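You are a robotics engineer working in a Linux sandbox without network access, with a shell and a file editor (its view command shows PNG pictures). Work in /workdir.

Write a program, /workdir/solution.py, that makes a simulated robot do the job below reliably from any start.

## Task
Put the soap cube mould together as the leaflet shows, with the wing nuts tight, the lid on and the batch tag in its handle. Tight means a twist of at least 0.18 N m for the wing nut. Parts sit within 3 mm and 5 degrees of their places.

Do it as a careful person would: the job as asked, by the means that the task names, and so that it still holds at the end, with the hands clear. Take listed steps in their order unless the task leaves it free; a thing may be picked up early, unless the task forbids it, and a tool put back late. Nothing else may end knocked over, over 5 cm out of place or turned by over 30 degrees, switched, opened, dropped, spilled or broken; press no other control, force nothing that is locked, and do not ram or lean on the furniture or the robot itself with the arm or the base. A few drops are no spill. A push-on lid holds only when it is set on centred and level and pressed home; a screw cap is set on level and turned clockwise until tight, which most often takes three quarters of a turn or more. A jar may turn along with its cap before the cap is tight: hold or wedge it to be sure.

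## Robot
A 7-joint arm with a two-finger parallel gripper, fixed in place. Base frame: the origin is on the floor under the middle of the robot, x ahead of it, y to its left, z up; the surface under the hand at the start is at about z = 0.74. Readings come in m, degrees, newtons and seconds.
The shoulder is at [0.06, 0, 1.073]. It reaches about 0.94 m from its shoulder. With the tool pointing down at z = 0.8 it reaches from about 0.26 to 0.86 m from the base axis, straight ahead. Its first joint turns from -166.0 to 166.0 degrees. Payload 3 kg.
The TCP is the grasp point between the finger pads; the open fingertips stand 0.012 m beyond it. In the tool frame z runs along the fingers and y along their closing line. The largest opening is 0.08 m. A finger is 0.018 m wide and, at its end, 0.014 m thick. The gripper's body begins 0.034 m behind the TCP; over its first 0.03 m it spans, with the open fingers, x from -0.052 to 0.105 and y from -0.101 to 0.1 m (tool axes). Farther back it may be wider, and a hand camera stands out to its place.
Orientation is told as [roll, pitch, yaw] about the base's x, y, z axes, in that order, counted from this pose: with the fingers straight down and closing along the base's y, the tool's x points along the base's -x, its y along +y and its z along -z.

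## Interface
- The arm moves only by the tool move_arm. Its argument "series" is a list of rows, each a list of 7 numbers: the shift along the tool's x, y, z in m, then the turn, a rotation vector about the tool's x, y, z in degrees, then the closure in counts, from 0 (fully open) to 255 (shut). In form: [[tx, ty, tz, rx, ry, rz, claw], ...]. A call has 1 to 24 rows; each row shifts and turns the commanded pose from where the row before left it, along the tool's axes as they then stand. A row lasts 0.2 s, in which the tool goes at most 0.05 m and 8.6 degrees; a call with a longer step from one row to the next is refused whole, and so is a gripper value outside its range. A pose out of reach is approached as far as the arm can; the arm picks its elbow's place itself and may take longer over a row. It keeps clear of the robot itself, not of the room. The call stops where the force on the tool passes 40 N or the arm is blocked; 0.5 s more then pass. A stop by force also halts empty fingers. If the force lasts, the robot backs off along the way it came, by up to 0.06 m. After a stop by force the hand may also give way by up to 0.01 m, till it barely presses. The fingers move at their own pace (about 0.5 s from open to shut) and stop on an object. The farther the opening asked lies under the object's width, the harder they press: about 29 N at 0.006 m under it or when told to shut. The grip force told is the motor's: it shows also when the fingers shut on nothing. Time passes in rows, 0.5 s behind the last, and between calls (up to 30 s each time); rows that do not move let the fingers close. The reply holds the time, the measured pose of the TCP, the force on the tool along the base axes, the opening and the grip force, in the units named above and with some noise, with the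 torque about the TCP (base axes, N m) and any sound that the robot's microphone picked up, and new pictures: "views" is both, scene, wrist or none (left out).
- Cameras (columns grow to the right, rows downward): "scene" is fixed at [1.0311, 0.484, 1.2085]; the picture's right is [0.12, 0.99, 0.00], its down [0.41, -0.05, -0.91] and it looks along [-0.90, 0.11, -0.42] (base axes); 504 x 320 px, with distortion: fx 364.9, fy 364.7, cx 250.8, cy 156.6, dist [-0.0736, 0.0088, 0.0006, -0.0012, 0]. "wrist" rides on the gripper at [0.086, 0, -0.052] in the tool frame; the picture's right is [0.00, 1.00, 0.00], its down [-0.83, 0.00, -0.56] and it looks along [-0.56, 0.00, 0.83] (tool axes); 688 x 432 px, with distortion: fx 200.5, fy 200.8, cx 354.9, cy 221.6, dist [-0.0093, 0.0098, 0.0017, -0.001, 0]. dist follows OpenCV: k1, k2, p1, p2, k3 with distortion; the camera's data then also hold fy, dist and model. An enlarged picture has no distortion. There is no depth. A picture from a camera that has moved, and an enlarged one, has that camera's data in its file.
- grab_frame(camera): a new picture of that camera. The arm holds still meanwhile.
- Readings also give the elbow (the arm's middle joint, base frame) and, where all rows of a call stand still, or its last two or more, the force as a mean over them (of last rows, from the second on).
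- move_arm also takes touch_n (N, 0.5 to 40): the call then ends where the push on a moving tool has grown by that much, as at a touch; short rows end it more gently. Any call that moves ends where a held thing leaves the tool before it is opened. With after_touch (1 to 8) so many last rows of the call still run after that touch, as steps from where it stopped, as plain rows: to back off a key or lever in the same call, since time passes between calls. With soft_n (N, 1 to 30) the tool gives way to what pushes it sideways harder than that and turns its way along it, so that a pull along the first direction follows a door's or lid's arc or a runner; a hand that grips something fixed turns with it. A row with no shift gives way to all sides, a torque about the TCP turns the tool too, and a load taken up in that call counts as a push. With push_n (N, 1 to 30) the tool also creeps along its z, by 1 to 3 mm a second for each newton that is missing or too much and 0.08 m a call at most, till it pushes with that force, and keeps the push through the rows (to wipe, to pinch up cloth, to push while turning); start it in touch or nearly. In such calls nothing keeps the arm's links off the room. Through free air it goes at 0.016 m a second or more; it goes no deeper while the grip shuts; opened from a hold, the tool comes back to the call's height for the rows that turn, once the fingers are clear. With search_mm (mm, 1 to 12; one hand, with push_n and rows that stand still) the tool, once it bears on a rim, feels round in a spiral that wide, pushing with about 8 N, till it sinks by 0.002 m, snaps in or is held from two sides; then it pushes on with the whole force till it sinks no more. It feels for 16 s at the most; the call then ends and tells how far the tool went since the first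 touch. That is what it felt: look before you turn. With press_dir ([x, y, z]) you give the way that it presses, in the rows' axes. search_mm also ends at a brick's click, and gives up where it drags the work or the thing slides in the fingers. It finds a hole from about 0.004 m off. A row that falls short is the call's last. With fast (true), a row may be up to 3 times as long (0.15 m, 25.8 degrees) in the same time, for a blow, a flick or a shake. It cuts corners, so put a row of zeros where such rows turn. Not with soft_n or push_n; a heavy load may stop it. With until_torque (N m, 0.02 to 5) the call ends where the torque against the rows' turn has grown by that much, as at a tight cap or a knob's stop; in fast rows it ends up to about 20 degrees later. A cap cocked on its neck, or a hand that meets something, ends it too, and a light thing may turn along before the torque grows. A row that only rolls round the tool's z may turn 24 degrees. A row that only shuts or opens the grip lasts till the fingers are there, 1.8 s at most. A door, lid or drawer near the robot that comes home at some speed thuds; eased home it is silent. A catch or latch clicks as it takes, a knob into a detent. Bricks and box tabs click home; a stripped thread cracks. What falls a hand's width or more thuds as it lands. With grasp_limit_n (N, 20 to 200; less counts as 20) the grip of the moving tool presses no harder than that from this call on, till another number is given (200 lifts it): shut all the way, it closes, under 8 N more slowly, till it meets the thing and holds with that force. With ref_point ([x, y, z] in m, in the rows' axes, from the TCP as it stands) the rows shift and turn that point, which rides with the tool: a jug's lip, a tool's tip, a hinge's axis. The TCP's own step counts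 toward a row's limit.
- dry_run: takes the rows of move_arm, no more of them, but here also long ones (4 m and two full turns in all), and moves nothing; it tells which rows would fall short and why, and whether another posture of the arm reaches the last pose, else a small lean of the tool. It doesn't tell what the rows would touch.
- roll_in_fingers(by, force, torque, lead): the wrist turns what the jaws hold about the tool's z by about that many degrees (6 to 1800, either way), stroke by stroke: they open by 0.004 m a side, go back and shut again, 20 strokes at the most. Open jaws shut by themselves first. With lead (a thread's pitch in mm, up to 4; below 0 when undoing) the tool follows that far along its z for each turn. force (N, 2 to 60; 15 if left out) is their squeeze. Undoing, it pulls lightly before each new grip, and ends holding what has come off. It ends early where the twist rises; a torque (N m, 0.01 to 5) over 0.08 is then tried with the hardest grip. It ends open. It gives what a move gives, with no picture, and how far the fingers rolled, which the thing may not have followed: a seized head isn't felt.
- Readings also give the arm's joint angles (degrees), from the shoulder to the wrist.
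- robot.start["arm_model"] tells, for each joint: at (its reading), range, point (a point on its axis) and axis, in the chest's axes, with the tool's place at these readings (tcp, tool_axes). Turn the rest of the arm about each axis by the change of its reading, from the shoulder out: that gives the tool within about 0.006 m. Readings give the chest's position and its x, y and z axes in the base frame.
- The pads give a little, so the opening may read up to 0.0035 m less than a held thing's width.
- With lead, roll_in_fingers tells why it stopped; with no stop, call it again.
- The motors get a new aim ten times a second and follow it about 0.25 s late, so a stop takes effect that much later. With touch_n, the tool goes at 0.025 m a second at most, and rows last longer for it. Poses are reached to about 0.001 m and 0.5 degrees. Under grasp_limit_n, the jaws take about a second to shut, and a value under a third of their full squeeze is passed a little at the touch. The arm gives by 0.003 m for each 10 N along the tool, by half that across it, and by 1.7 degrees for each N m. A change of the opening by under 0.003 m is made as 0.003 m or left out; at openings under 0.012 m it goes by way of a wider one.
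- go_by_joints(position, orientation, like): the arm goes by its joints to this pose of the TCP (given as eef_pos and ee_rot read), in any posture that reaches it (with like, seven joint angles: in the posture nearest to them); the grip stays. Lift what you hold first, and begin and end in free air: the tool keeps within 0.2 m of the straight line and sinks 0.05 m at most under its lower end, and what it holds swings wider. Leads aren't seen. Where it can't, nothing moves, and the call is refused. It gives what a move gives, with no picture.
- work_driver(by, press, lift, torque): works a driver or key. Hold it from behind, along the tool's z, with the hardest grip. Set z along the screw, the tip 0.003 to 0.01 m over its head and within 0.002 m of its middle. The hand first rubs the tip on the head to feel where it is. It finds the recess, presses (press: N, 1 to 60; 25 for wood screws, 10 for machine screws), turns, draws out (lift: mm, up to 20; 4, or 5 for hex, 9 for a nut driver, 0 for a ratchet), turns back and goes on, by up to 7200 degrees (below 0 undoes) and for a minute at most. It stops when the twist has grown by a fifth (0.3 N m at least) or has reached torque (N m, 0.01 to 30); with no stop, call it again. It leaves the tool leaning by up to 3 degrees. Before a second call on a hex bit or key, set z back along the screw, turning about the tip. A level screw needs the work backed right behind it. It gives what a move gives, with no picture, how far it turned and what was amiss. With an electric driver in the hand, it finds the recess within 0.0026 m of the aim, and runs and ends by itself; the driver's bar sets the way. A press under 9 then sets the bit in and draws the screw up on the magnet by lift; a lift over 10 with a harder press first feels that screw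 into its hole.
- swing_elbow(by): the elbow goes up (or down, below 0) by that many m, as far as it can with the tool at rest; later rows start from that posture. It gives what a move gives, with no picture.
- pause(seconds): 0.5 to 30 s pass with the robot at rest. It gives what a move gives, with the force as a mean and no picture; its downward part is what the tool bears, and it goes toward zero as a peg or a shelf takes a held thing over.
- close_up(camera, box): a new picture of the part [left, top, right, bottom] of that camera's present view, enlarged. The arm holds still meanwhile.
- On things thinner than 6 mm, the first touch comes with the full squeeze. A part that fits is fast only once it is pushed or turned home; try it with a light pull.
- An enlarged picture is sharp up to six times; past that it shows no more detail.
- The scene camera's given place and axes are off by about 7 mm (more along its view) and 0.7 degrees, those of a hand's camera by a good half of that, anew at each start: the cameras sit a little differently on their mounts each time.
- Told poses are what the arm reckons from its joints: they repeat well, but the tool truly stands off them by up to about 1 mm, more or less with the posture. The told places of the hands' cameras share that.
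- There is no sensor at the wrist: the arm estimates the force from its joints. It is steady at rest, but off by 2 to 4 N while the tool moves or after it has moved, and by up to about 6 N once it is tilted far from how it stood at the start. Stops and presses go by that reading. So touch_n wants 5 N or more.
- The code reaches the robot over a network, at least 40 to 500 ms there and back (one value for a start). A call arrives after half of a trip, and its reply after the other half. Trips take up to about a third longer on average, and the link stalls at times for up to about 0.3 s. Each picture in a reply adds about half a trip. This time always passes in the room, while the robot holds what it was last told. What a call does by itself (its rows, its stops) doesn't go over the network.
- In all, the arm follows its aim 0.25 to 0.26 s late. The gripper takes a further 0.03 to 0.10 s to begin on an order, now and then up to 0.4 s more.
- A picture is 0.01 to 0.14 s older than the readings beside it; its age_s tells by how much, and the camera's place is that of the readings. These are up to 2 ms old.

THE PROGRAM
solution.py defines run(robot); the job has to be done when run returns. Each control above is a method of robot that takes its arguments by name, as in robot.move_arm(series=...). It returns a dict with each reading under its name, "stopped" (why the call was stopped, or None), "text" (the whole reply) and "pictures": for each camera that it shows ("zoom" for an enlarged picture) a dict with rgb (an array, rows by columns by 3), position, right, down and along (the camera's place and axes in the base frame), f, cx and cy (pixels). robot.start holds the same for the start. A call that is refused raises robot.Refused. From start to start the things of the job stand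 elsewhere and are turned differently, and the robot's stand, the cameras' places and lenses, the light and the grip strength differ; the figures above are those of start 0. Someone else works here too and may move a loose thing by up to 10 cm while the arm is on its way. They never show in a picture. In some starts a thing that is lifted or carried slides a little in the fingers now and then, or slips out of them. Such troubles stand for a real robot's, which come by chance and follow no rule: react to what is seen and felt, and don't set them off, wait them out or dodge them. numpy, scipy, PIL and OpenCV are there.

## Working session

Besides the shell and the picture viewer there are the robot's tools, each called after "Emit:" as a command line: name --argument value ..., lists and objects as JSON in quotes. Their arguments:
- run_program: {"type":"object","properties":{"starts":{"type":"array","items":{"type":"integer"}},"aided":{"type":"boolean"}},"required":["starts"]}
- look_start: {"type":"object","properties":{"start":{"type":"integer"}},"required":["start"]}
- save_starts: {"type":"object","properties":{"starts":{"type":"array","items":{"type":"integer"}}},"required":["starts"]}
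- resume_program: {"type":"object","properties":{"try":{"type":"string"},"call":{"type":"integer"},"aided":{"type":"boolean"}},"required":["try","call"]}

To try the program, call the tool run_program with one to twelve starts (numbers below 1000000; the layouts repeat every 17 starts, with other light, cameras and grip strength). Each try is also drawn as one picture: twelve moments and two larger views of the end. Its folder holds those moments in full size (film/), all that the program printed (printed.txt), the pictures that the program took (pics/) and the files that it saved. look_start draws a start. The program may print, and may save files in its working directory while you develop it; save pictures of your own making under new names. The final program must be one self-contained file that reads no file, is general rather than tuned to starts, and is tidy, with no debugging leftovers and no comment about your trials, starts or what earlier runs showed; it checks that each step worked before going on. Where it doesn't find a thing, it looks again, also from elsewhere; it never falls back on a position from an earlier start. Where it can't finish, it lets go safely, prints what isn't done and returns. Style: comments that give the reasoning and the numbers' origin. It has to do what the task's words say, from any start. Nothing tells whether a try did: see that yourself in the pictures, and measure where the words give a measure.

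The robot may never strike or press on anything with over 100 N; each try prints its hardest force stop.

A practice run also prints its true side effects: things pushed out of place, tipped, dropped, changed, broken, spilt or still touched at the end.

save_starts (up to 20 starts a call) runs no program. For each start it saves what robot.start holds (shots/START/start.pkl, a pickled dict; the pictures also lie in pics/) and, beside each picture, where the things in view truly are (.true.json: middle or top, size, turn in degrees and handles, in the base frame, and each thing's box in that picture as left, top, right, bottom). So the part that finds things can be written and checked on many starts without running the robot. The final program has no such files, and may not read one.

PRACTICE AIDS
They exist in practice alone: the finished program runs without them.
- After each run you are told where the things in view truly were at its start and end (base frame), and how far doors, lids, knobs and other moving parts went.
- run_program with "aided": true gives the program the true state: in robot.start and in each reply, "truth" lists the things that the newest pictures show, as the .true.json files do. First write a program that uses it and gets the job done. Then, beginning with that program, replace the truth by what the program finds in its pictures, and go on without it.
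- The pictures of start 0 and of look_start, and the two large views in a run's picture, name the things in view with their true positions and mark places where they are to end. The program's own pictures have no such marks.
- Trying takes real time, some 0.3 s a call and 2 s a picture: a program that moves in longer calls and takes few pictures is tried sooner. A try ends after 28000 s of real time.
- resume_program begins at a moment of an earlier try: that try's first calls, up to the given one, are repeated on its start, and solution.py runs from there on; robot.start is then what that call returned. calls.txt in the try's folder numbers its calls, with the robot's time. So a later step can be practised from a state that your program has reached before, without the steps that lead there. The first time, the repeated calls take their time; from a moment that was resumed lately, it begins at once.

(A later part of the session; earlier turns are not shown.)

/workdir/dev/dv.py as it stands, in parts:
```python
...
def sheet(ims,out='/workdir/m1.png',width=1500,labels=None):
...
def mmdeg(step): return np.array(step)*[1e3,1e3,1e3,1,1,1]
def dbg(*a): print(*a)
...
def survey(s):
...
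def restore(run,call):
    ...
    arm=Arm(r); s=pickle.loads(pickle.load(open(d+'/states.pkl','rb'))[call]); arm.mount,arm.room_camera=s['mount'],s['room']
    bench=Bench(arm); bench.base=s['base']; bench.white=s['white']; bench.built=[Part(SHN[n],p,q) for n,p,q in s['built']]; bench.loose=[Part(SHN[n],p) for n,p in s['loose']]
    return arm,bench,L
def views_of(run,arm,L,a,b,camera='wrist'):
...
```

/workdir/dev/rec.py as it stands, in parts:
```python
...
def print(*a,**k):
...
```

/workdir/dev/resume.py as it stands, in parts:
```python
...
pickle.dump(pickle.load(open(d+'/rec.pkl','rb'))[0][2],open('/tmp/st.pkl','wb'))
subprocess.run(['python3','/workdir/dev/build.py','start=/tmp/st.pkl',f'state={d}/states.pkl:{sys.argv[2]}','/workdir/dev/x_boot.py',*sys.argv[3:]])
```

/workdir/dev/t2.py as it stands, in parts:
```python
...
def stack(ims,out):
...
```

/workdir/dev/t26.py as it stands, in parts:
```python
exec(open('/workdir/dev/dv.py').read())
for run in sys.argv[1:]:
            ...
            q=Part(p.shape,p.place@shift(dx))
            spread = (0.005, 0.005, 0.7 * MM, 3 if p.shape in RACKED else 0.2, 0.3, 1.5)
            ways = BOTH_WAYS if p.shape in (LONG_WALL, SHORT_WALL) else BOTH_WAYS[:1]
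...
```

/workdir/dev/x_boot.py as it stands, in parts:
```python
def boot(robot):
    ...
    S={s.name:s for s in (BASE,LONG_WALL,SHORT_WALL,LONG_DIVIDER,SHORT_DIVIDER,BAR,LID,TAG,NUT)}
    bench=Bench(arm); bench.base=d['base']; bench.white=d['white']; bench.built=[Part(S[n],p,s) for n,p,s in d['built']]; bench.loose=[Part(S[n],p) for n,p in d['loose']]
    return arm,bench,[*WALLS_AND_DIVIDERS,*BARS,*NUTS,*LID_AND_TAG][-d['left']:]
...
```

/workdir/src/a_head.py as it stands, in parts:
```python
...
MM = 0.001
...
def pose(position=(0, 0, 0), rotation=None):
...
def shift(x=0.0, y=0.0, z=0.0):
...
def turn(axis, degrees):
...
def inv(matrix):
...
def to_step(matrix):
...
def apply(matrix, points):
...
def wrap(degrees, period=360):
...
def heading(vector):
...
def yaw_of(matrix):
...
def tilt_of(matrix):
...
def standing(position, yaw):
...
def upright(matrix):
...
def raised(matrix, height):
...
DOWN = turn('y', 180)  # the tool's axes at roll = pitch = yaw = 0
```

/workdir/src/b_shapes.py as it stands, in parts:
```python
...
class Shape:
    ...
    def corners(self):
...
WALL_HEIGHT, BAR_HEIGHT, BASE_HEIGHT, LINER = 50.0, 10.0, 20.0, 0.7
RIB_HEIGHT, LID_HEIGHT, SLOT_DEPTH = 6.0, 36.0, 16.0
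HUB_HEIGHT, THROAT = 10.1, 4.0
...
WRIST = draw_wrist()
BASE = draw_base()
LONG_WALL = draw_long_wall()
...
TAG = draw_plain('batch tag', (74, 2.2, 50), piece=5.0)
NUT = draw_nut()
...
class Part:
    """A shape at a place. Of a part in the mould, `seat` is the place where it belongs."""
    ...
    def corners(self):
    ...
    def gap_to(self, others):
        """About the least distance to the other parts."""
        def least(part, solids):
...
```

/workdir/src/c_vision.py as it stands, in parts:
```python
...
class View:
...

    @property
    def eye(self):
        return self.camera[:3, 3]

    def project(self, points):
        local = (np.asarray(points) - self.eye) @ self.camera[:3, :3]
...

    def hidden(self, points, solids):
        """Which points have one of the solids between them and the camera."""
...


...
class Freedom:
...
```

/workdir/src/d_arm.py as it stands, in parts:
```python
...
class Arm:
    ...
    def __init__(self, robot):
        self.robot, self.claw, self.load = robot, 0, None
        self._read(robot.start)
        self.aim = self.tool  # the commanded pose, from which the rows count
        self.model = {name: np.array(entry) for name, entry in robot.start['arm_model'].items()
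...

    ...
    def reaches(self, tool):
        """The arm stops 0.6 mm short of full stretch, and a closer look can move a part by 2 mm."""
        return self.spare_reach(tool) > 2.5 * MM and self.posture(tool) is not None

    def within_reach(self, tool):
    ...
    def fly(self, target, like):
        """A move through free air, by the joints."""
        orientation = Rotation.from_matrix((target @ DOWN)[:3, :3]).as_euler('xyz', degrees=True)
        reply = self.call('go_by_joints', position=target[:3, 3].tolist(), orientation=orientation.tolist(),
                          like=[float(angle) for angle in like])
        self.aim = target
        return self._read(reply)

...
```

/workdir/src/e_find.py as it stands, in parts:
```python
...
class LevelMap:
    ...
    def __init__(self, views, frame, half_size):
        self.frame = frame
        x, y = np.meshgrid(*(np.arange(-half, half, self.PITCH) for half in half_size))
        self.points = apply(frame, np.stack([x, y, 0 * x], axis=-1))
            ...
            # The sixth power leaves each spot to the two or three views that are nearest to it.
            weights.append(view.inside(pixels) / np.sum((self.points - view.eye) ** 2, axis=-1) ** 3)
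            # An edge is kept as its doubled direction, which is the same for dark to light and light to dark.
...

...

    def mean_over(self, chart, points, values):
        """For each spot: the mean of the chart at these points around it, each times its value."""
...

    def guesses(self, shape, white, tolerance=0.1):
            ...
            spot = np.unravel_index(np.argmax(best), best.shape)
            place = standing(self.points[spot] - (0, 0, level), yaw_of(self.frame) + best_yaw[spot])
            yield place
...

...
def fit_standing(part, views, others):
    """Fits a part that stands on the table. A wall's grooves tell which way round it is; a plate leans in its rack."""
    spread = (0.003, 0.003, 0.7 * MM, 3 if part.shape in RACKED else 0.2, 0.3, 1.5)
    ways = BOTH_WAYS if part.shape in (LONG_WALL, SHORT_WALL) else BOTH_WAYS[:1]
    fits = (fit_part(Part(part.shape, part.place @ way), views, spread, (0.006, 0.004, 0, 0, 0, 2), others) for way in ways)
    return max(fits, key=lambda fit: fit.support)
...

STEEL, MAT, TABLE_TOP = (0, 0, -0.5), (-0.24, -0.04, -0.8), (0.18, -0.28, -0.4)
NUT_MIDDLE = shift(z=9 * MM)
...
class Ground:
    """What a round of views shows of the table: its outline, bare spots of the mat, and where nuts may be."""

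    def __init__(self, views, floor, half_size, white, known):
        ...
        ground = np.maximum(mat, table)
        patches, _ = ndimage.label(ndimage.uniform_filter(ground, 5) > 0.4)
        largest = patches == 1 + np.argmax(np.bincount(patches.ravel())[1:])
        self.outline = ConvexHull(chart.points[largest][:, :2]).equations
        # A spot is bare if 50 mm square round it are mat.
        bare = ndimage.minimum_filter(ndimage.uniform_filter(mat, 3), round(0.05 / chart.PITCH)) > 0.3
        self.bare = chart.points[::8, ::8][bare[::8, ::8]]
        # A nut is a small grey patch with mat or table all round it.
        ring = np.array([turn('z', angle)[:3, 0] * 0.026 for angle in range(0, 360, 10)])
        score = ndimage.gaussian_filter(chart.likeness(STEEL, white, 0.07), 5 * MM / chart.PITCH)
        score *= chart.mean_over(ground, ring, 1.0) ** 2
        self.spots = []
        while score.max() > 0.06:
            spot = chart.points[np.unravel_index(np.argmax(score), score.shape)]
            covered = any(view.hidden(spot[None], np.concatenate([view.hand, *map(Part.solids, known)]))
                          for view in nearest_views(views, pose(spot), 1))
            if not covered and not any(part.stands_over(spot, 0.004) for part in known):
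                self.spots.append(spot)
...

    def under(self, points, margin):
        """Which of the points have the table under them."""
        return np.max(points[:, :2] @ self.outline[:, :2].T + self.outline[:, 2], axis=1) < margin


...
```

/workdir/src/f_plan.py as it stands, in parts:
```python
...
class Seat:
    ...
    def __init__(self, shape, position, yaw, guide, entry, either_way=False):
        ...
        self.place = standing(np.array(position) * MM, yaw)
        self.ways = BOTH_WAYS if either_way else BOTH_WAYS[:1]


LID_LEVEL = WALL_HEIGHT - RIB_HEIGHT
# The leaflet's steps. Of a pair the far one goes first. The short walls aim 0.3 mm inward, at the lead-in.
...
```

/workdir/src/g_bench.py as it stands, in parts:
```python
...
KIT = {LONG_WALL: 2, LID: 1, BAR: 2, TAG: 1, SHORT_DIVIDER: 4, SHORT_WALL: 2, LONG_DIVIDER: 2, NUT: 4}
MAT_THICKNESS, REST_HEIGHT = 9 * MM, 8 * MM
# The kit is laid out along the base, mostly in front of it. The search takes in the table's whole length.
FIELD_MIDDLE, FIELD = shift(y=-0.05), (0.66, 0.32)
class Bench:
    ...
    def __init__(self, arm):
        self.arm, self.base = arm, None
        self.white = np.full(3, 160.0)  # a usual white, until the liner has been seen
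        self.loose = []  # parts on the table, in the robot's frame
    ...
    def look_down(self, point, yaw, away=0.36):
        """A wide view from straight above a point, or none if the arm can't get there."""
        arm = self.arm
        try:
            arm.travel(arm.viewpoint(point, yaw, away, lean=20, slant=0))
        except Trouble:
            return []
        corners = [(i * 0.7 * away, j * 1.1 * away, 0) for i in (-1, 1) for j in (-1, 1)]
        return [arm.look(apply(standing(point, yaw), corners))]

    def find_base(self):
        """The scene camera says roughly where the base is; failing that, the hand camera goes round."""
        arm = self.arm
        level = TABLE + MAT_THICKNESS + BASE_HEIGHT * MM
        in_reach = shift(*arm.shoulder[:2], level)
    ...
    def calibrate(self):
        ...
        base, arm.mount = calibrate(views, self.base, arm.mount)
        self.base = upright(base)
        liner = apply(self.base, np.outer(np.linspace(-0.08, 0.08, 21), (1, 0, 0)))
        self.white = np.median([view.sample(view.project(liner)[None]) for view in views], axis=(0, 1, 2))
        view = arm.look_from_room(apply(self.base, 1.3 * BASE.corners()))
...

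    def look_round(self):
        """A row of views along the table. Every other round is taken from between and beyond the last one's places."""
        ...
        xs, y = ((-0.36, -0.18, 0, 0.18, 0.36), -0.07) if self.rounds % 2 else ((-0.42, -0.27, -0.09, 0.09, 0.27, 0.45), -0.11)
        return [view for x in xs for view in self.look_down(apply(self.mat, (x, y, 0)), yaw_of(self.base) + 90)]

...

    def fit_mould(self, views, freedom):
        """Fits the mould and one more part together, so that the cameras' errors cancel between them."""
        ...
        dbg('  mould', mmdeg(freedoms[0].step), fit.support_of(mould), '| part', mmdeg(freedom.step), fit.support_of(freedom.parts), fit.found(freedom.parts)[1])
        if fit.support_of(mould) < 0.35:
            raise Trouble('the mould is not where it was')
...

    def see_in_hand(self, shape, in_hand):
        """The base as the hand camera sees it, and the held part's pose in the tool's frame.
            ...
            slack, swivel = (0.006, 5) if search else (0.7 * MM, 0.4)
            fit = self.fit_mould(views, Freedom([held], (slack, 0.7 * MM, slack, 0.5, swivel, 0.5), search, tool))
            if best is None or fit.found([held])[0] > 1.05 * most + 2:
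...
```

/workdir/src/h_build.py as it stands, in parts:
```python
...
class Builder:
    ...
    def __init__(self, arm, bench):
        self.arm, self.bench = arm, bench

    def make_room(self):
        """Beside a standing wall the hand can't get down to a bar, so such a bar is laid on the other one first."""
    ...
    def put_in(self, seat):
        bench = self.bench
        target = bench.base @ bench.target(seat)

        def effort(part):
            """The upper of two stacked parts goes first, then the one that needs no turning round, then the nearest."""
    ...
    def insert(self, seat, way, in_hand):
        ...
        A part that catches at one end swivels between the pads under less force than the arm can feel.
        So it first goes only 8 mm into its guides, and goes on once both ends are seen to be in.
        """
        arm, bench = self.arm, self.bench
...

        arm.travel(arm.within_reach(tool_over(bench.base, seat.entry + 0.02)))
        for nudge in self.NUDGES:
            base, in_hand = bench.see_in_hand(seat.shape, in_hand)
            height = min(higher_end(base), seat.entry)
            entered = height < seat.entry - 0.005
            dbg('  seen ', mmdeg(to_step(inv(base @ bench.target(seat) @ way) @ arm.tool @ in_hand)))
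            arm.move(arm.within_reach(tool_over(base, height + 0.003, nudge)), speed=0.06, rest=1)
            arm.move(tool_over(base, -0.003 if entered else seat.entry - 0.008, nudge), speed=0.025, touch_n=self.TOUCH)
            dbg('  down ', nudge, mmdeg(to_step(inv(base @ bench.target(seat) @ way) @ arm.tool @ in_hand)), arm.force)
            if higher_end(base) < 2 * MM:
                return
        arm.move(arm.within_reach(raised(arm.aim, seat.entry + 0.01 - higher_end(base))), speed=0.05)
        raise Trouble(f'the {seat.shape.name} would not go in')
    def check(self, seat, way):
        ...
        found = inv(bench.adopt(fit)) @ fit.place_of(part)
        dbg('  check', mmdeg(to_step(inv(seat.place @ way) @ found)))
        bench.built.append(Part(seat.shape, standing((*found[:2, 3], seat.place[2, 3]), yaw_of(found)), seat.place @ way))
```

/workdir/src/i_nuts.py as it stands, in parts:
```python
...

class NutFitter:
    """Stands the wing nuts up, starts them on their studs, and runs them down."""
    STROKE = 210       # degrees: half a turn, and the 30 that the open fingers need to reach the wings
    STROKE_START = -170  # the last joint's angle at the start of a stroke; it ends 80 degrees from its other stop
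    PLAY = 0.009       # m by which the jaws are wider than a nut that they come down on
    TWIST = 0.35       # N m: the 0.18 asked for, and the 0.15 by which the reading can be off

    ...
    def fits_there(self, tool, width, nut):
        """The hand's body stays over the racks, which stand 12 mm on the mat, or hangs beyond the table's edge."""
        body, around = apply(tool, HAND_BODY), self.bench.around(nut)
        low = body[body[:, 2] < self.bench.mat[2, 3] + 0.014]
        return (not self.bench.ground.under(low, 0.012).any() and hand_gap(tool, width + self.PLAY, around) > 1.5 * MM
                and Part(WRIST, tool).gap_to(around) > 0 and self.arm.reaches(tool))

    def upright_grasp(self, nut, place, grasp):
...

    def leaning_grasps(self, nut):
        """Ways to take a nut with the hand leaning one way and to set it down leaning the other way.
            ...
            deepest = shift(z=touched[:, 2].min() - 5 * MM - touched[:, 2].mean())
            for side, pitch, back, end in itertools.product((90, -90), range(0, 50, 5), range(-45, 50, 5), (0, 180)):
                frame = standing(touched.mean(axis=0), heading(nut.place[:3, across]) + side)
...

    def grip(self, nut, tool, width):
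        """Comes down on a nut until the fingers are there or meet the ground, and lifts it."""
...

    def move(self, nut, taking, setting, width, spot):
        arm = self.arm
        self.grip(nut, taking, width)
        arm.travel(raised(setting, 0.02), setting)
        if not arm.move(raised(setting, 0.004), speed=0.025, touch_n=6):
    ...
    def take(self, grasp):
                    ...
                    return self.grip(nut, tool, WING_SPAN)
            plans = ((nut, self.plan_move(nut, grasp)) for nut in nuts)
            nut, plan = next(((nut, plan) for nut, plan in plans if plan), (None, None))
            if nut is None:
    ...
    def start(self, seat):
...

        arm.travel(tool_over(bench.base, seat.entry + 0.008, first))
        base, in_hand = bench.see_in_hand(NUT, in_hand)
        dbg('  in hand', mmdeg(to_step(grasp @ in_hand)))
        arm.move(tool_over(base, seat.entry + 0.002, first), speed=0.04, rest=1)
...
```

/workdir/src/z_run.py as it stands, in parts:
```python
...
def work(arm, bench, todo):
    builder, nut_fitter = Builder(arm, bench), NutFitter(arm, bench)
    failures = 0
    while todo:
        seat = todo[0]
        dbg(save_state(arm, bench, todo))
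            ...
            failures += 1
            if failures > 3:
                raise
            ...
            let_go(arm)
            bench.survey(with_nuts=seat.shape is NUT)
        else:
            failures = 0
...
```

```bash
cd /workdir && python3 - <<'E'
def sub(p,*pairs):
    s=open(p).read()
    for a,b in pairs:
        assert s.count(a)==1,(p,a[:60],s.count(a))
        s=s.replace(a,b)
    open(p,'w').write(s)
sub('src/b_shapes.py',("RIB_HEIGHT, LID_HEIGHT, SLOT_DEPTH = 6.0, 36.0, 16.0","DIVIDER_HEIGHT, RIB_HEIGHT, LID_HEIGHT, SLOT_DEPTH = 44.0, 6.0, 36.0, 13.8"))
sub('src/c_vision.py',("""    def hidden(self, points, solids):""","""    def shows(self, pixels):
        \"\"\"Which pixels lie in the picture and not on the hand, which is looked for at every fourth one.\"\"\"
        grid = np.stack(np.meshgrid(*(np.arange(0, size + 4, 4) for size in self.extent)), axis=-1)
        rays = np.dstack([(grid - self.centre) / self.focal, np.ones(grid.shape[:2])])
        on_hand = self.hidden(apply(self.camera, rays.reshape(-1, 3)), self.hand).reshape(grid.shape[:2])
        column, row = np.moveaxis(np.rint(np.clip(pixels, 0, self.extent) / 4).astype(int), -1, 0)
        return self.inside(pixels) & ~ndimage.binary_dilation(on_hand)[row, column]

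    def hidden(self, points, solids):"""))
sub('src/d_arm.py',
("""        self.robot, self.claw, self.load = robot, 0, None
""","""        self.robot, self.claw, self.load = robot, 0, None
        self.barred = []  # poses to which the arm found no way
"""),
("""        return self.spare_reach(tool) > 2.5 * MM and self.posture(tool) is not None
""","""        barred = any(np.linalg.norm((tool - other)[:2, 3]) < 0.06 and abs(wrap(tool_yaw(tool) - tool_yaw(other))) < 60
                     for other in self.barred)
        return not barred and self.spare_reach(tool) > 2.5 * MM and self.posture(tool) is not None
"""),
("""        \"\"\"A move through free air, by the joints.\"\"\"
        orientation = Rotation.from_matrix((target @ DOWN)[:3, :3]).as_euler('xyz', degrees=True)
        reply = self.call('go_by_joints', position=target[:3, 3].tolist(), orientation=orientation.tolist(),
                          like=[float(angle) for angle in like])
""","""        \"\"\"A move through free air, by the joints. Where it is refused, later plans keep off that pose.\"\"\"
        orientation = Rotation.from_matrix((target @ DOWN)[:3, :3]).as_euler('xyz', degrees=True)
        try:
            reply = self.call('go_by_joints', position=target[:3, 3].tolist(), orientation=orientation.tolist(),
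                              like=[float(angle) for angle in like])
        except Trouble:
            self.barred.append(target)
            raise
"""))
sub('src/e_find.py',
("weights.append(view.inside(pixels) /","weights.append(view.shows(pixels) /"),
("""STEEL, MAT, TABLE_TOP =""","""MAT_THICKNESS, REST_HEIGHT, RACK_HEIGHT = 9 * MM, 8 * MM, 12 * MM
STEEL, MAT, TABLE_TOP ="""),
("""    \"\"\"What a round of views shows of the table: its outline, bare spots of the mat, and where nuts may be.\"\"\"
""","""    \"\"\"What a round of views shows of the table: its heights, the bare spots of the mat, and where nuts may be.\"\"\"
"""),
("""        patches, _ = ndimage.label(ndimage.uniform_filter(ground, 5) > 0.4)
        largest = patches == 1 + np.argmax(np.bincount(patches.ravel())[1:])
        self.outline = ConvexHull(chart.points[largest][:, :2]).equations
        # A spot is bare if 50 mm square round it are mat.
        bare = ndimage.minimum_filter(ndimage.uniform_filter(mat, 3), round(0.05 / chart.PITCH)) > 0.3
        self.bare = chart.points[::8, ::8][bare[::8, ::8]]
""","""        # What is neither mat nor table is taken for a rack. The median wipes out the line where those two meet.
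        heights = np.select([chart.beyond(ground), ndimage.median_filter(ground, 5) < 0.3, chart.beyond(mat)],
                            [-1, RACK_HEIGHT, -MAT_THICKNESS])
        heights = np.where((heights == 0) & (ndimage.median_filter(mat, 5) < 0.3) & ~chart.beyond(mat, -0.008), RACK_HEIGHT, heights)
        self.chart, self.heights = chart, ndimage.maximum_filter(heights, 7)
        # A bare spot has 20 mm of mat all round; its room is how far the nearest higher thing is.
        bare, room = (ndimage.distance_transform_edt(level)[::8, ::8] * chart.PITCH for level in (self.heights == 0, self.heights <= 0))
        self.bare, self.room = chart.points[::8, ::8][bare > 0.02], room[bare > 0.02]
"""),
("""    def under(self, points, margin):
        \"\"\"Which of the points have the table under them.\"\"\"
        return np.max(points[:, :2] @ self.outline[:, :2].T + self.outline[:, 2], axis=1) < margin
""","""    def headroom(self, points):
        \"\"\"How far the points stay over the ground, at the least.\"\"\"
        cells = np.rint(apply(inv(self.chart.corner), points)[:, 1::-1] / self.chart.PITCH).astype(int)
        return np.min(points[:, 2] - self.chart.corner[2, 3] - self.heights[tuple(np.clip(cells, 0, np.subtract(self.heights.shape, 1)).T)])
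"""),
("""        self.frame = frame
""","""        self.corner = frame @ shift(*np.negative(half_size))
"""),
("yaw_of(self.frame) + best_yaw","yaw_of(self.corner) + best_yaw"),
("""    def mean_over(self, chart""","""    def beyond(self, likeness, margin=0.003):
        \"\"\"Which spots lie outside the outline of the largest patch of a colour.\"\"\"
        patches, _ = ndimage.label(ndimage.uniform_filter(likeness, 5) > 0.4)
        if not patches.any():
            raise Trouble('the table was not seen')
        outline = ConvexHull(self.points[patches == 1 + np.argmax(np.bincount(patches.ravel())[1:])][:, :2]).equations
        return np.max(self.points[..., :2] @ outline[:, :2].T + outline[:, 2], axis=-1) > margin

    def mean_over(self, chart"""),
("""    spread = (0.003, 0.003, 0.7 * MM, 3 if""","""    spread = (0.005, 0.005, 0.7 * MM, 3 if"""),
("(0.006, 0.004, 0, 0, 0, 2), others)","(0.009, 0.009, 0, 0, 0, 2), others)"))
sub('src/f_plan.py',
("""        self.ways = BOTH_WAYS if""","""        # Where it has passed all that can catch it. The studs have a ledge 12 mm under their tips.
        self.past = self.entry - (0.017 if guide is BASE else 0.008)
        self.ways = BOTH_WAYS if"""),
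("LID_LEVEL = WALL_HEIGHT - RIB_HEIGHT","LID_LEVEL = LINER + DIVIDER_HEIGHT  # its ribs rest on the dividers"))
sub('src/g_bench.py',
("MAT_THICKNESS, REST_HEIGHT = 9 * MM, 8 * MM\n",""),
("""        self.arm, self.base = arm, None
""","""        self.arm, self.base, self.mat = arm, None, None
"""),
("""    @property
    def mat(self):
        return raised(self.base, -BASE_HEIGHT * MM)

""",""),
("""        self.base = upright(base)
""","""        self.base = upright(base)
        self.mat = raised(self.base, -BASE_HEIGHT * MM)
"""),
("yaw_of(self.base) + 90)]","yaw_of(self.mat) + 90)]"),
("""    def look_round(self):""","""    def find_mould(self):
        \"\"\"Finds the mould again, which someone may have pushed. It is known by its long walls, if it has any.\"\"\"
        views = self.look_down(self.base[:3, 3], yaw_of(self.base) + 90, 0.4)
        marks = [part for part in self.built if part.shape is LONG_WALL] or [Part(BASE, np.eye(4))]
        chart = LevelMap(views, raised(self.base, TOP_FACES[marks[0].shape][0] * MM), (0.32, 0.28))
        guesses = [place @ way @ inv(mark.place) for place in itertools.islice(chart.guesses(marks[0].shape, self.white), 3)
                   for way in BOTH_WAYS for mark in marks]
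        fits = [Fit(views, [Freedom(self.mould(base), (0.005, 0.005, 0.001, 0.15, 0.15, 2), (0.008, 0.008, 0, 0, 0, 2))])
                for base in [self.base, *guesses] if abs(wrap(yaw_of(base) - yaw_of(self.base))) < 90]
        best = max(fits, key=lambda fit: fit.support)
        dbg('  mould again', mmdeg(to_step(inv(self.base) @ best.place)), [round(fit.support, 2) for fit in fits])
        if best.support < 0.4:
            raise Trouble('the mould was not found again')
        self.base = standing((*best.place[:2, 3], self.base[2, 3]), yaw_of(best.place))

    def look_round(self):"""),
("""    def fit_mould(self, views, freedom):""","""    def fit_mould(self, views, freedom, least=0.35):"""),
("fit.support_of(mould) < 0.35:","fit.support_of(mould) < least:"),
("    def see_in_hand(self, shape, in_hand):","""    def bring(self, shape, in_hand, place):
        \"\"\"Brings a held part to this place in the base's frame, wherever the mould is by now, and sees both.\"\"\"
        arm = self.arm
        arm.travel(arm.within_reach(self.base @ place @ inv(in_hand)))
        # In its place the mould shows 0.8 of its edges or more, until the lid is on; shifted along itself, up to 0.7.
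        with contextlib.suppress(Trouble):
            return self.see_in_hand(shape, in_hand, least=0.45 if shape is TAG else 0.75)
        self.find_mould()
        arm.travel(arm.within_reach(self.base @ place @ inv(in_hand)))
        return self.see_in_hand(shape, in_hand)

    def see_in_hand(self, shape, in_hand, least=0.35):"""),
("0.5, swivel, 0.5), search, tool))","0.5, swivel, 0.5), search, tool), least)"))
sub('src/h_build.py',
("""        self.arm, self.bench = arm, bench
""","""        self.arm, self.bench = arm, bench
        self.doubted = set()  # the kinds of part that seemed shifted, and have been searched for since
"""),
("""        arm = self.arm
        arm.travel(arm.within_reach(raised(grasp.at(part.place), 0.06)))
        arm.jaws(0.05)
        fit = fit_standing(part, [arm.look(part.corners())], self.bench.around(part))
        dbg('  part ', mmdeg(fit.freedoms[0].step), fit.support, len(fit.weights))
        if fit.support < 0.6 or abs(wrap(yaw_of(fit.place) - yaw_of(part.place))) > 90:
            raise Trouble(f'the {part.shape.name} is not where it was')
        part.place = upright(fit.place)
        tool = grasp.at(part.place)
        arm.jaws(grasp.opening + 0.08 * np.sin(np.radians(abs(grasp.roll))))
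        if arm.move(arm.within_reach(tool @ shift(z=-0.025))) or arm.move(tool, speed=0.025, touch_n=self.TOUCH, rest=1):
""","""        arm, tool = self.arm, grasp.at(part.place)
        # A last look, from over everything and from beside the part: seen edge on, a plate doesn't show where it ends.
        side = part.place[:3, 1] * np.sign(part.place[:3, 1] @ (arm.shoulder - tool[:3, 3]))
        arm.travel(arm.within_reach(shift(*0.05 * side) @ raised(tool, self.bench.mat[2, 3] + 0.13 - tool[2, 3])))
        arm.jaws(0.05)
        fit = fit_standing(part, [arm.look(part.corners())], self.bench.around(part))
        dbg('  part ', mmdeg(fit.freedoms[0].step), fit.support, fit.cross_support, len(fit.weights))
        shifted = fit.cross_support < 0.66 and part.shape not in self.doubted
        if shifted or fit.support < 0.6 or abs(wrap(yaw_of(fit.place) - yaw_of(part.place))) > 90:
            self.doubted.add(part.shape)
            raise Trouble(f'the {part.shape.name} is not where it was')
        part.place = upright(fit.place)
        tool = grasp.at(part.place)
        arm.jaws(grasp.opening + 0.08 * np.sin(np.radians(abs(grasp.roll))))
        above = map(arm.within_reach, (raised(tool, 0.07), tool @ shift(z=-0.025)))
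        if arm.move(*above) or arm.move(tool, speed=0.025, touch_n=self.TOUCH, rest=1):
"""),
("""        So it first goes only 8 mm into its guides, and goes on once both ends are seen to be in.
""","""        So it first goes slowly a little way into its guides, and goes on once both ends are seen to be in.
"""),
("""        arm.travel(arm.within_reach(tool_over(bench.base, seat.entry + 0.02)))
        for nudge in self.NUDGES:
            base, in_hand = bench.see_in_hand(seat.shape, in_hand)
            height = min(higher_end(base), seat.entry)
            entered = height < seat.entry - 0.005
            dbg('  seen ', mmdeg(to_step(inv(base @ bench.target(seat) @ way) @ arm.tool @ in_hand)))
            arm.move(arm.within_reach(tool_over(base, height + 0.003, nudge)), speed=0.06, rest=1)
            arm.move(tool_over(base, -0.003 if entered else seat.entry - 0.008, nudge), speed=0.025, touch_n=self.TOUCH)
            dbg('  down ', nudge, mmdeg(to_step(inv(base @ bench.target(seat) @ way) @ arm.tool @ in_hand)), arm.force)
            if higher_end(base) < 2 * MM:
                return
""","""        base, in_hand = bench.bring(seat.shape, in_hand, raised(bench.target(seat), seat.entry + 0.02) @ way)
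        for nudge in self.NUDGES:
            height = min(higher_end(base), seat.entry)
            depth, speed = (-0.003, 0.025) if height < seat.past + 0.003 else (seat.past, 0.012)
            arm.move(arm.within_reach(tool_over(base, height + 0.003, nudge)), speed=0.06, rest=1)
            arm.move(tool_over(base, depth, nudge), speed=speed, touch_n=self.TOUCH)
            base, in_hand = bench.see_in_hand(seat.shape, in_hand)
            dbg('  down ', nudge, mmdeg(to_step(inv(base @ bench.target(seat) @ way) @ arm.tool @ in_hand)), arm.force)
            # The task allows 3 mm, and an end is measured to about 0.8 mm.
            if higher_end(base) < 2.2 * MM:
                return
"""),
("""        dbg('  check', mmdeg(to_step(inv(seat.place @ way) @ found)))
""","""        dbg('  check', mmdeg(to_step(inv(seat.place @ way) @ found)))
        if fit.support_of([part]) < 0.45:
            raise Trouble(f'the {seat.shape.name} has not stayed in its seat')
"""))
sub('src/i_nuts.py',
("TWIST = 0.35       # N m: the 0.18 asked for, and the 0.15 by which","TWIST = 0.4        # N m: the 0.18 asked for, and the 0.2 by which"),
("""        \"\"\"The hand's body stays over the racks, which stand 12 mm on the mat, or hangs beyond the table's edge.\"\"\"
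        body, around = apply(tool, HAND_BODY), self.bench.around(nut)
        low = body[body[:, 2] < self.bench.mat[2, 3] + 0.014]
        return (not self.bench.ground.under(low, 0.012).any() and hand_gap(tool, width + self.PLAY, around) > 1.5 * MM
                and Part(WRIST, tool).gap_to(around) > 0 and self.arm.reaches(tool))
""","""        around = self.bench.around(nut)
        return (self.bench.ground.headroom(apply(tool, HAND_BODY)) > 3 * MM and hand_gap(tool, width + self.PLAY, around) > 1.5 * MM
                and Part(WRIST, tool).gap_to(around) > 0 and self.arm.reaches(tool))
"""),
("range(0, 50, 5), range(-45, 50, 5)","range(0, 51, 5), range(-45, 51, 5)"),
("""        bench = self.bench
        nearest = sorted(bench.ground.bare, key=lambda spot: np.linalg.norm(spot - nut.place[:3, 3]))[::3]
        roomy = (spot for spot in nearest
""","""        ground = self.bench.ground
        # With 80 mm of room the hand can lean any way, should the nut need a second move.
        best = np.argsort(0.1 * np.linalg.norm(ground.bare - nut.place[:3, 3], axis=1) - np.minimum(ground.room, 0.08))
        roomy = (spot for spot in ground.bare[best[::3]]
"""),
("""        arm.travel(tool_over(bench.base, seat.entry + 0.008, first))
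        base, in_hand = bench.see_in_hand(NUT, in_hand)
""","""        base, in_hand = bench.bring(NUT, in_hand, inv(bench.base) @ tool_over(bench.base, seat.entry + 0.008, first) @ in_hand)
"""))
sub('src/z_run.py',
("if failures > 3:","if failures > 4:"),
("""            bench.survey(with_nuts=seat.shape is NUT)
""","""            bench.find_mould()
            bench.survey(with_nuts=seat.shape is NUT)
"""),
("""            failures = 0
            todo.pop(0)""","""            failures = 0
            arm.barred.clear()
            todo.pop(0)"""))
sub('dev/x_boot.py',("bench.base=d['base'];","bench.base=d['base']; bench.mat=raised(d['base'],-.02);"))
sub('dev/dv.py',("bench.base=s['base'];","bench.base=s['base']; bench.mat=raised(s['base'],-.02);"))
E
cat > dev/t27.py <<'E'
exec(open('/workdir/dev/dv.py').read())
ims=[]
for run,call,a,b in (('024_start26',777,431,446),('024_start19',353,353,368)):
    arm,bench,L=restore(run,call); V=views_of(run,arm,L,a,b); t=time.time()
    g=Ground(V,bench.mat@FIELD_MIDDLE,FIELD,bench.white,bench.around()); print(len(V),time.time()-t,len(g.bare),g.room.max(),[apply(inv(bench.base),s)[:2].round(3)*1e3 for s in g.spots])
    col=np.sum(g.chart.weights[...,None]*np.array(g.chart.colours),axis=0)
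    h=np.select([g.heights<-.5,g.heights<-.001,g.heights==0],[0,80,150],255)[...,None].repeat(3,-1).astype(np.uint8)
    for p,r in zip(g.bare,g.room):
        c=np.rint(apply(inv(g.chart.corner),p)[:2]/.002).astype(int); cv2.circle(h,tuple(int(x) for x in c),1,(255,0,0) if r>.075 else (0,0,255),-1)
    ims+=[np.clip(col*1.3,0,255)[::-1],h[::-1]]
sheet(ims,width=1340)
E
python3 dev/t27.py
```

```text
5 0.96712327003479 264 0.08411896337925237 [array([ 262., -224.]), array([186., 212.]), array([ 214., -218.]), array([-118., -232.]), array([-214.,  156.]), array([-38., 182.]), array([-148.,  166.]), array([-20., 182.]), array([-56., 184.]), array([-170.,  162.]), array([-196.,  154.]), array([192., 230.]), array([  2., 184.]), array([168., 206.]), array([150., 202.]), array([ 40., 190.]), array([ 20., 186.]), array([-224.,  172.])]
5 0.8090176582336426 235 0.088 [array([ 296., -226.]), array([ 148., -134.]), array([ 310., -154.]), array([ 198., -236.]), array([-236.,  246.]), array([156., 160.]), array([-210.,  242.]), array([ 96., 164.]), array([-42., 198.]), array([ 34., 180.]), array([ 78., 168.]), array([ -2., 190.]), array([-192.,  238.])]
```

View /workdir/m1.png

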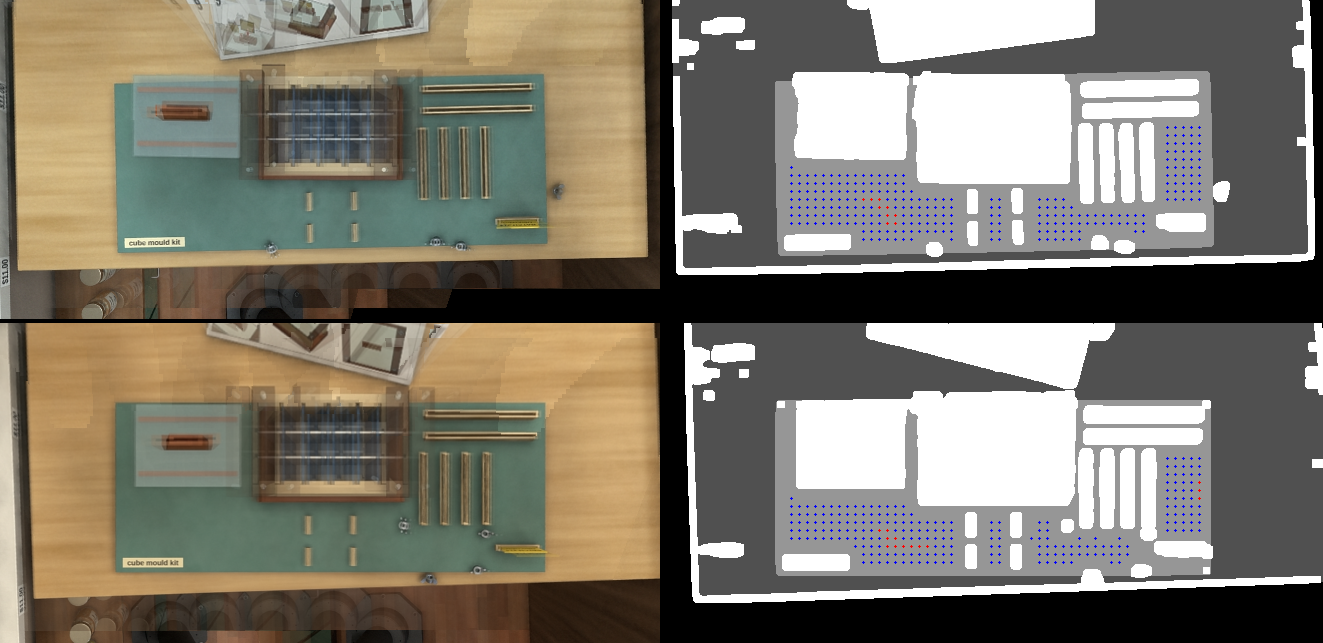

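```bash
cd /workdir && cat > dev/sub.py <<'E'
def sub(p,*pairs):
    s=open('/workdir/'+p).read()
    for a,b in pairs:
        assert s.count(a)==1,(p,a[:70],s.count(a))
        s=s.replace(a,b)
    open('/workdir/'+p,'w').write(s)
E
python3 - <<'E'
exec(open('dev/sub.py').read())
sub('src/e_find.py',
("""        # What is neither mat nor table is taken for a rack. The median wipes out the line where those two meet.
        heights = np.select([chart.beyond(ground), ndimage.median_filter(ground, 5) < 0.3, chart.beyond(mat)],
                            [-1, RACK_HEIGHT, -MAT_THICKNESS])
        heights = np.where((heights == 0) & (ndimage.median_filter(mat, 5) < 0.3) & ~chart.beyond(mat, -0.008), RACK_HEIGHT, heights)
""","""        # What isn't the colour of the ground there is taken for a rack, except along the blurred rims.
        off_table, off_mat = chart.outside(ground), chart.outside(mat)
        covered = (ndimage.median_filter(np.where(off_mat < -0.008, mat, ground), 5) < 0.3) & (off_table < -0.008)
        heights = np.select([off_table > 0.003, covered, off_mat > 0.003], [-1, RACK_HEIGHT, -MAT_THICKNESS])
"""),
("""    def beyond(self, likeness, margin=0.003):
        \"\"\"Which spots lie outside the outline of the largest patch of a colour.\"\"\"""","""    def outside(self, likeness):
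        \"\"\"How far each spot lies outside the outline of the largest patch of a colour.\"\"\""""),
("outline[:, 2], axis=-1) > margin","outline[:, 2], axis=-1)"),
("""        # A nut is a small grey patch with mat or table all round it.
""","""        # A nut is a small grey patch with mat or table all round it, rather than part of a large thing.
"""),
("""        score *= chart.mean_over(ground, ring, 1.0) ** 2
""","""        score *= chart.mean_over(ground, ring, 1.0) ** 2 * np.where(ndimage.grey_opening(heights, 30) > 0, 0.3, 1)
"""),
("            covered = any(view.hidden","            hidden = any(view.hidden"),
("                          for view in nearest_views(views, pose(spot), 1))\n            if not covered","                         for view in nearest_views(views, pose(spot), 1))\n            if not hidden"))
E
cat > dev/t28.py <<'E'
exec(open('/workdir/dev/dv.py').read())
arm,bench,L=restore('024_start26',777); V=views_of('024_start26',arm,L,431,446)
bench.ground=g=Ground(V,bench.mat@FIELD_MIDDLE,FIELD,bench.white,bench.around()); print([apply(inv(bench.base),s)[:2].round(3)*1e3 for s in g.spots])
nf=NutFitter(arm,bench); grasp,_,_=nf.plan_start(bench.base@NUTS[3].place)
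nut=[p for p in bench.loose if p.shape is NUT][0]; place=nut.place.copy(); mid=apply(place,NUT_MIDDLE[:3,3])
print(tilt_of(place),apply(inv(bench.base),mid)*1e3)
roomy=g.bare[np.argmax(g.room)]
for name,at,dz in (('there',mid,0),('by tag',apply(bench.base,(.425,-.17,0)),0),('edge',apply(bench.base,(.36,-.245,0)),0),('roomy',roomy,.009)):
  print(name)
  for a in range(0,360,45):
    nut.place=shift(at[0],at[1],mid[2]+dz)@turn('z',a)@shift(*-mid)@place; t=time.time(); r=nf.plan_move(nut,grasp)
    if r is None: print('   none',a)
print(time.time()-t)
E
python3 dev/t28.py | cut -c1-150 | sed -E 's/([0-9]+\.[0-9])[0-9]+/\1/g'
```

```text
[array([ 262., -224.]), array([186., 212.]), array([ 214., -218.]), array([-118., -232.]), array([-212.,  154.]), array([-38., 182.]), array([-20., 18
123.3 [ 457.0 -114.1  -21.  ]
there
  move nut 0.0 tilt 123.3 leans 49.9 35.0 left 38.3 swing 90 [356.7 374.3 748.7]
  move nut 0.0 tilt 123.3 leans 49.9 35.0 left 38.3 swing 30 [367.8  362.8 748.7]
  move nut 0.0 tilt 123.3 leans 44.9 35.0 left 43.3 swing 30 [367.8  362.8 748.7]
  move nut 0.0 tilt 123.3 leans 39.9 35.0 left 48.3 swing 0 [367.8  362.8 748.7]
  move nut 0.0 tilt 123.3 leans 9.9 44.9 left 88.3 swing 0 [671.6 277.5 748.7]
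  move nut 0.0 tilt 123.3 leans 9.9 35.0 left 78.3 swing -90 [356.7 374.3 748.7]
  move nut 0.0 tilt 123.3 leans 24.9 35.0 left 63.3 swing -135 [356.7 374.3 748.7]
  move nut 0.0 tilt 123.3 leans 29.9 44.9 left 108.3 swing 30 [671.6 277.5 748.7]
by tag
  move nut 0.0 tilt 123.3 leans 49.9 45.0 left 28.3 swing 135 [345.1 363.2 748.7]
  move nut 0.0 tilt 123.3 leans 24.9 49.9 left 48.3 swing 30 [671.6 277.5 748.7]
   none 90
   none 135
  move nut 0.0 tilt 123.3 leans 20.0 44.9 left 98.3 swing 0 [671.6 277.5 748.7]
  move nut 0.0 tilt 123.3 leans 24.9 44.9 left 103.3 swing -30 [671.6 277.5 748.7]
   none 270
  move nut 0.0 tilt 123.3 leans 49.9 45.0 left 28.3 swing 180 [345.1 363.2 748.7]
edge
   none 0
  move nut 0.0 tilt 123.3 leans 20.0 44.9 left 98.3 swing 30 [649.0 278.0 748.7]
  move nut 0.0 tilt 123.3 leans 4.9 35.0 left 83.3 swing 30 [345.1 363.2 748.7]
  move nut 0.0 tilt 123.3 leans 0.0 40.0 left 83.3 swing -30 [479.1 270.1  748.7]
   none 180
  move nut 0.0 tilt 123.3 leans 24.9 49.9 left 48.3 swing -30 [649.0 278.0 748.7]
  move nut 0.0 tilt 123.3 leans 35.0 50.0 left 38.3 swing -60 [649.0 278.0 748.7]
  move nut 0.0 tilt 123.3 leans 50.0 49.9 left 23.3 swing -30 [603.3 256.3 748.7]
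roomy
  move nut 0.0 tilt 123.3 leans 4.9 49.9 left 68.3 swing 30 [146.9 638.8  748.7]
  move nut 0.0 tilt 123.3 leans 29.9 50.0 left 43.3 swing 60 [123.4 594.0 748.7]
  move nut 0.0 tilt 123.3 leans 29.9 40.0 left 53.3 swing 0 [112.8  628.1 748.7]
  move nut 0.0 tilt 123.3 leans 9.9 44.9 left 88.3 swing 0 [146.9 638.8  748.7]
  move nut 0.0 tilt 123.3 leans 44.9 40.0 left 38.3 swing -60 [123.8 616.6 748.7]
  move nut 0.0 tilt 123.3 leans 49.9 40.0 left 33.3 swing -135 [123.8 616.6 748.7]
  move nut 0.0 tilt 123.3 leans 49.9 40.0 left 33.3 swing 180 [123.8 616.6 748.7]
  move nut 0.0 tilt 123.3 leans 44.9 40.0 left 38.3 swing 135 [123.8 616.6 748.7]
1.5
```

```bash
cd /workdir && python3 - <<'E'
exec(open('dev/sub.py').read())
s=open('src/i_nuts.py').read()
a=s.index("    def leaning_grasps(self, nut):"); b=s.index("    def grip(self, nut, tool, width):")
s=s[:a]+'''    def roomy_spots(self, nut, grasp):
        """Bare spots where this grasp has room however a standing nut is turned; the roomiest come first."""
        ground = self.bench.ground
        best = np.argsort(0.1 * np.linalg.norm(ground.bare - nut.place[:3, 3], axis=1) - np.minimum(ground.room, 0.08))
        roomy = (spot for spot in ground.bare[best[::4]]
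                 if all(self.upright_grasp(nut, standing(spot, yaw), grasp) is not None for yaw in range(0, 180, 30)))
        return list(itertools.islice(roomy, 16))

    def plan_righting(self, nut, spots):
        """How to take a nut with the hand leaning one way and set it on its foot leaning the other way.

        Let go at under 50 degrees, a nut falls onto its foot; 25 leaves room for error.
        Returns the grasp, the tool's pose for setting it down, and the spot.
        """
        def cost(choice):
            grasp, back = choice
            left = abs(grasp.tilt - grasp.pitch - back)
            return 10 * max(left - 25, 0) + 0.7 * min(left, 25) + grasp.pitch + 0.6 * abs(back) + 10 * grasp.on_hub

        grasps = [grasp for grasp in nut_grasps(nut) if grasp.level and self.fits_there(grasp.tool, grasp.width, nut)]
        choices = [(grasp, back) for grasp in grasps for back in range(-45, 51, 5) if abs(grasp.tilt - grasp.pitch - back) < 42]
        for (grasp, back), spot, swing in itertools.product(sorted(choices, key=cost), spots, SWINGS):
            setting = grasp.carried(spot, swing, -grasp.pitch - back) @ grasp.tool
            if self.fits_there(setting, grasp.width, nut):
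                dbg('  right nut', grasp.width * 1e3, 'tilt', grasp.tilt, 'leans', grasp.pitch, back, 'swing', swing, spot * 1e3)
                return grasp, setting, spot
        return None

    def plan_shift(self, nut, spots):
        """How to carry a nut, lying as it does, to where the hand has room to lean far over it."""
        grasps = sorted(nut_grasps(nut), key=lambda grasp: (not grasp.level, grasp.pitch))
        takings = list(itertools.islice((grasp for grasp in grasps if self.fits_there(grasp.tool, grasp.width, nut)), 4))
        leaning = [grasp for grasp in grasps[::-1] if grasp.level and grasp.tilt > 0 and grasp.pitch >= 35]
        for then, spot, swing, grasp in itertools.product(leaning, spots, SWINGS, takings):
            carried = grasp.carried(spot, swing, 0)
            # The nut may settle 10 degrees off.
            later = [shift(*spot) @ turn('z', off) @ shift(*-spot) @ carried @ then.tool for off in (-10, 10)]
            if all(self.fits_there(tool, then.width, nut) for tool in later) and self.fits_there(carried @ grasp.tool, grasp.width, nut):
                dbg('  shift nut', grasp.width * 1e3, 'tilt', grasp.tilt, 'leans', grasp.pitch, 'then', then.pitch, 'swing', swing, spot * 1e3)
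                return grasp, carried @ grasp.tool, spot
        return None

'''+s[b:]
open('src/i_nuts.py','w').write(s)
sub('src/i_nuts.py',
('''

class NutFitter:''','''SWINGS = (0, 30, -30, 60, -60, 90, -90, 120, -120, 150, -150, 180)


class NutGrasp:
    """The tool on a nut that lies any way. The jaws close on the wings' tips or across the hub, and the hand
    leans by `pitch` about their line, to the side where the nut's top leans by `tilt`."""

    def __init__(self, nut, on_hub, side, pitch, end):
        self.on_hub, self.pitch, self.hull = on_hub, pitch, apply(nut.place, NUT_HULL)
        # Only a grasp along a line of the nut that is about level holds it as it lies.
        slopes = np.degrees(np.arcsin(np.abs(nut.place[2, :2])))
        self.level = slopes[on_hub] <= max(27, slopes.min())
        width, height = (HUB_WIDTH, 6 * MM) if on_hub else (WING_SPAN, WING_WIDEST)
        touched = apply(nut.place, (0, 0, height) + np.outer((-0.5, 0.5), np.eye(3)[on_hub]) * width)
        frame = standing(touched.mean(axis=0), heading(nut.place[:3, on_hub]) + side)
        across = apply(inv(frame), self.hull)[:, 1]
        self.frame, self.width = frame @ shift(y=(across.min() + across.max()) / 2), np.ptp(across)
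        self.tilt = np.degrees(np.arctan2(frame[:3, 0] @ nut.place[:3, 2], nut.place[2, 2]))
        # The fingers' lowest corner goes 5 mm under what they touch; 3 mm over it the pads' middle is beside that corner.
        deepest = max(touched[:, 2].min() - 5 * MM, self.hull[:, 2].min()) - frame[2, 3]
        slope = np.tan(np.radians(max(pitch, 1)))
        beside = (min(3 * MM / slope, 2 * FINGER_SIDE) - 3 * MM * slope) / 2
        self.tool = (self.frame @ shift(beside, 0, deepest) @ turn('y', pitch) @ shift(-FINGER_SIDE, 0, FINGER_END)
                     @ turn('z', end) @ DOWN)

    def carried(self, spot, swing, tipping):
        """The motion that tips nut and tool about the jaws' line, swings them round, and lowers them onto a spot."""
        motion = turn('z', yaw_of(self.frame) + swing) @ turn('y', tipping) @ inv(self.frame)
        corners = apply(self.tool, [(side * FINGER_SIDE, 0, FINGER_END) for side in (-1, 1)])
        return shift(*spot) @ shift(z=-apply(motion, np.r_[self.hull, corners])[:, 2].min()) @ motion


def nut_grasps(nut):
    return [NutGrasp(nut, *choice) for choice in itertools.product((0, 1), (90, -90), range(0, 51, 5), (0, 180))]


class NutFitter:'''),
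('''    def move(self, nut, taking, setting, width, spot):
        arm = self.arm
        self.grip(nut, taking, width)
''','''    def move(self, nut, grasp, setting, spot):
        arm = self.arm
        self.grip(nut, grasp.tool, grasp.width)
'''),
('''            plans = ((nut, self.plan_move(nut, grasp)) for nut in nuts)
''','''            plans = ((nut, planner(nut, self.roomy_spots(nut, grasp)))
                     for planner in (self.plan_righting, self.plan_shift) for nut in nuts)
'''))
s=open('dev/t28.py').read()
s=s.replace("r=nf.plan_move(nut,grasp)\n    if r is None: print('   none',a)","S=nf.roomy_spots(nut,grasp); r=nf.plan_righting(nut,S) or nf.plan_shift(nut,S)\n    if r is None or time.time()-t>5: print('   none' if r is None else '   slow',a,time.time()-t)")
open('dev/t28.py','w').write(s)
E
python3 dev/t28.py | cut -c1-150 | sed -E 's/([0-9]+\.[0-9])[0-9]+/\1/g'
```

```text
[array([ 262., -224.]), array([186., 212.]), array([ 214., -218.]), array([-118., -232.]), array([-212.,  154.]), array([-38., 182.]), array([-20., 18
123.3 [ 457.0 -114.1  -21.  ]
there
  right nut 32.9 tilt 123.3 leans 50 40 swing 120 [445.8 304.7  748.7]
  right nut 32.9 tilt 123.3 leans 50 50 swing 60 [123.8 616.6 748.7]
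  right nut 32.9 tilt 123.3 leans 45 40 swing 30 [378.8 351.3  748.7]
  right nut 32.9 tilt 123.3 leans 40 45 swing 0 [345.1 363.2 748.7]
  shift nut 32.9 tilt -123.3 leans 10 then 50 swing 0 [671.6 277.5 748.7]
  shift nut 32.9 tilt -123.3 leans 0 then 50 swing -30 [671.6 277.5 748.7]
  shift nut 32.9 tilt -123.3 leans 0 then 50 swing -60 [671.6 277.5 748.7]
  shift nut 32.9 tilt -123.3 leans 30 then 50 swing 60 [671.6 277.5 748.7]
by tag
  right nut 32.9 tilt 123.3 leans 50 40 swing 120 [456.9 293.1 748.7]
  shift nut 32.9 tilt 123.3 leans 15 then 50 swing -30 [671.6 277.5 748.7]
  shift nut 21.6 tilt 176.8 leans 15 then 50 swing 90 [671.6 277.5 748.7]
  shift nut 21.6 tilt 176.8 leans 15 then 50 swing 60 [671.6 277.5 748.7]
  shift nut 32.9 tilt -123.3 leans 20 then 50 swing 0 [671.6 277.5 748.7]
  shift nut 32.9 tilt -123.3 leans 25 then 50 swing -30 [671.6 277.5 748.7]
  shift nut 21.6 tilt -176.8 leans 15 then 50 swing -60 [671.6 277.5 748.7]
  right nut 32.9 tilt 123.3 leans 50 40 swing 150 [479.1 270.1  748.7]
edge
  shift nut 21.6 tilt -176.8 leans 5 then 50 swing 30 [626.3 278.4 748.7]
  shift nut 32.9 tilt -123.3 leans 20 then 50 swing -30 [649.0 278.0 748.7]
  shift nut 32.9 tilt -123.3 leans 0 then 50 swing -60 [649.0 278.0 748.7]
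  shift nut 32.9 tilt -123.3 leans 0 then 50 swing -120 [649.0 278.0 748.7]
  shift nut 21.6 tilt -176.8 leans 0 then 50 swing 60 [345.1 363.2 748.7]
  right nut 32.9 tilt 123.3 leans 40 45 swing -90 [345.1 363.2 748.7]
  right nut 32.9 tilt 123.3 leans 35 50 swing -60 [649.0 278.0 748.7]
  right nut 32.9 tilt 123.3 leans 50 50 swing 150 [112.3 605.5 748.7]
roomy
  shift nut 32.9 tilt -123.3 leans 0 then 50 swing -60 [146.9 638.8  748.7]
  shift nut 32.9 tilt -123.3 leans 0 then 50 swing -120 [146.9 638.8  748.7]
  shift nut 32.9 tilt -123.3 leans 0 then 50 swing 120 [146.9 638.8  748.7]
  shift nut 32.9 tilt -123.3 leans 10 then 50 swing 60 [146.9 638.8  748.7]
  right nut 32.9 tilt 123.3 leans 45 40 swing -60 [134.9 605.0 748.7]
  right nut 32.9 tilt 123.3 leans 50 50 swing -120 [134.9 605.0 748.7]
  right nut 32.9 tilt 123.3 leans 50 40 swing -150 [123.4 594.0 748.7]
  right nut 32.9 tilt 123.3 leans 45 50 swing 150 [ 90.1 628.6 748.7]
1.3
```

```bash
cd /workdir && python3 dev/build.py && python3 -m pyflakes solution.py 2>/dev/null | head
```

```text
(no output)
```

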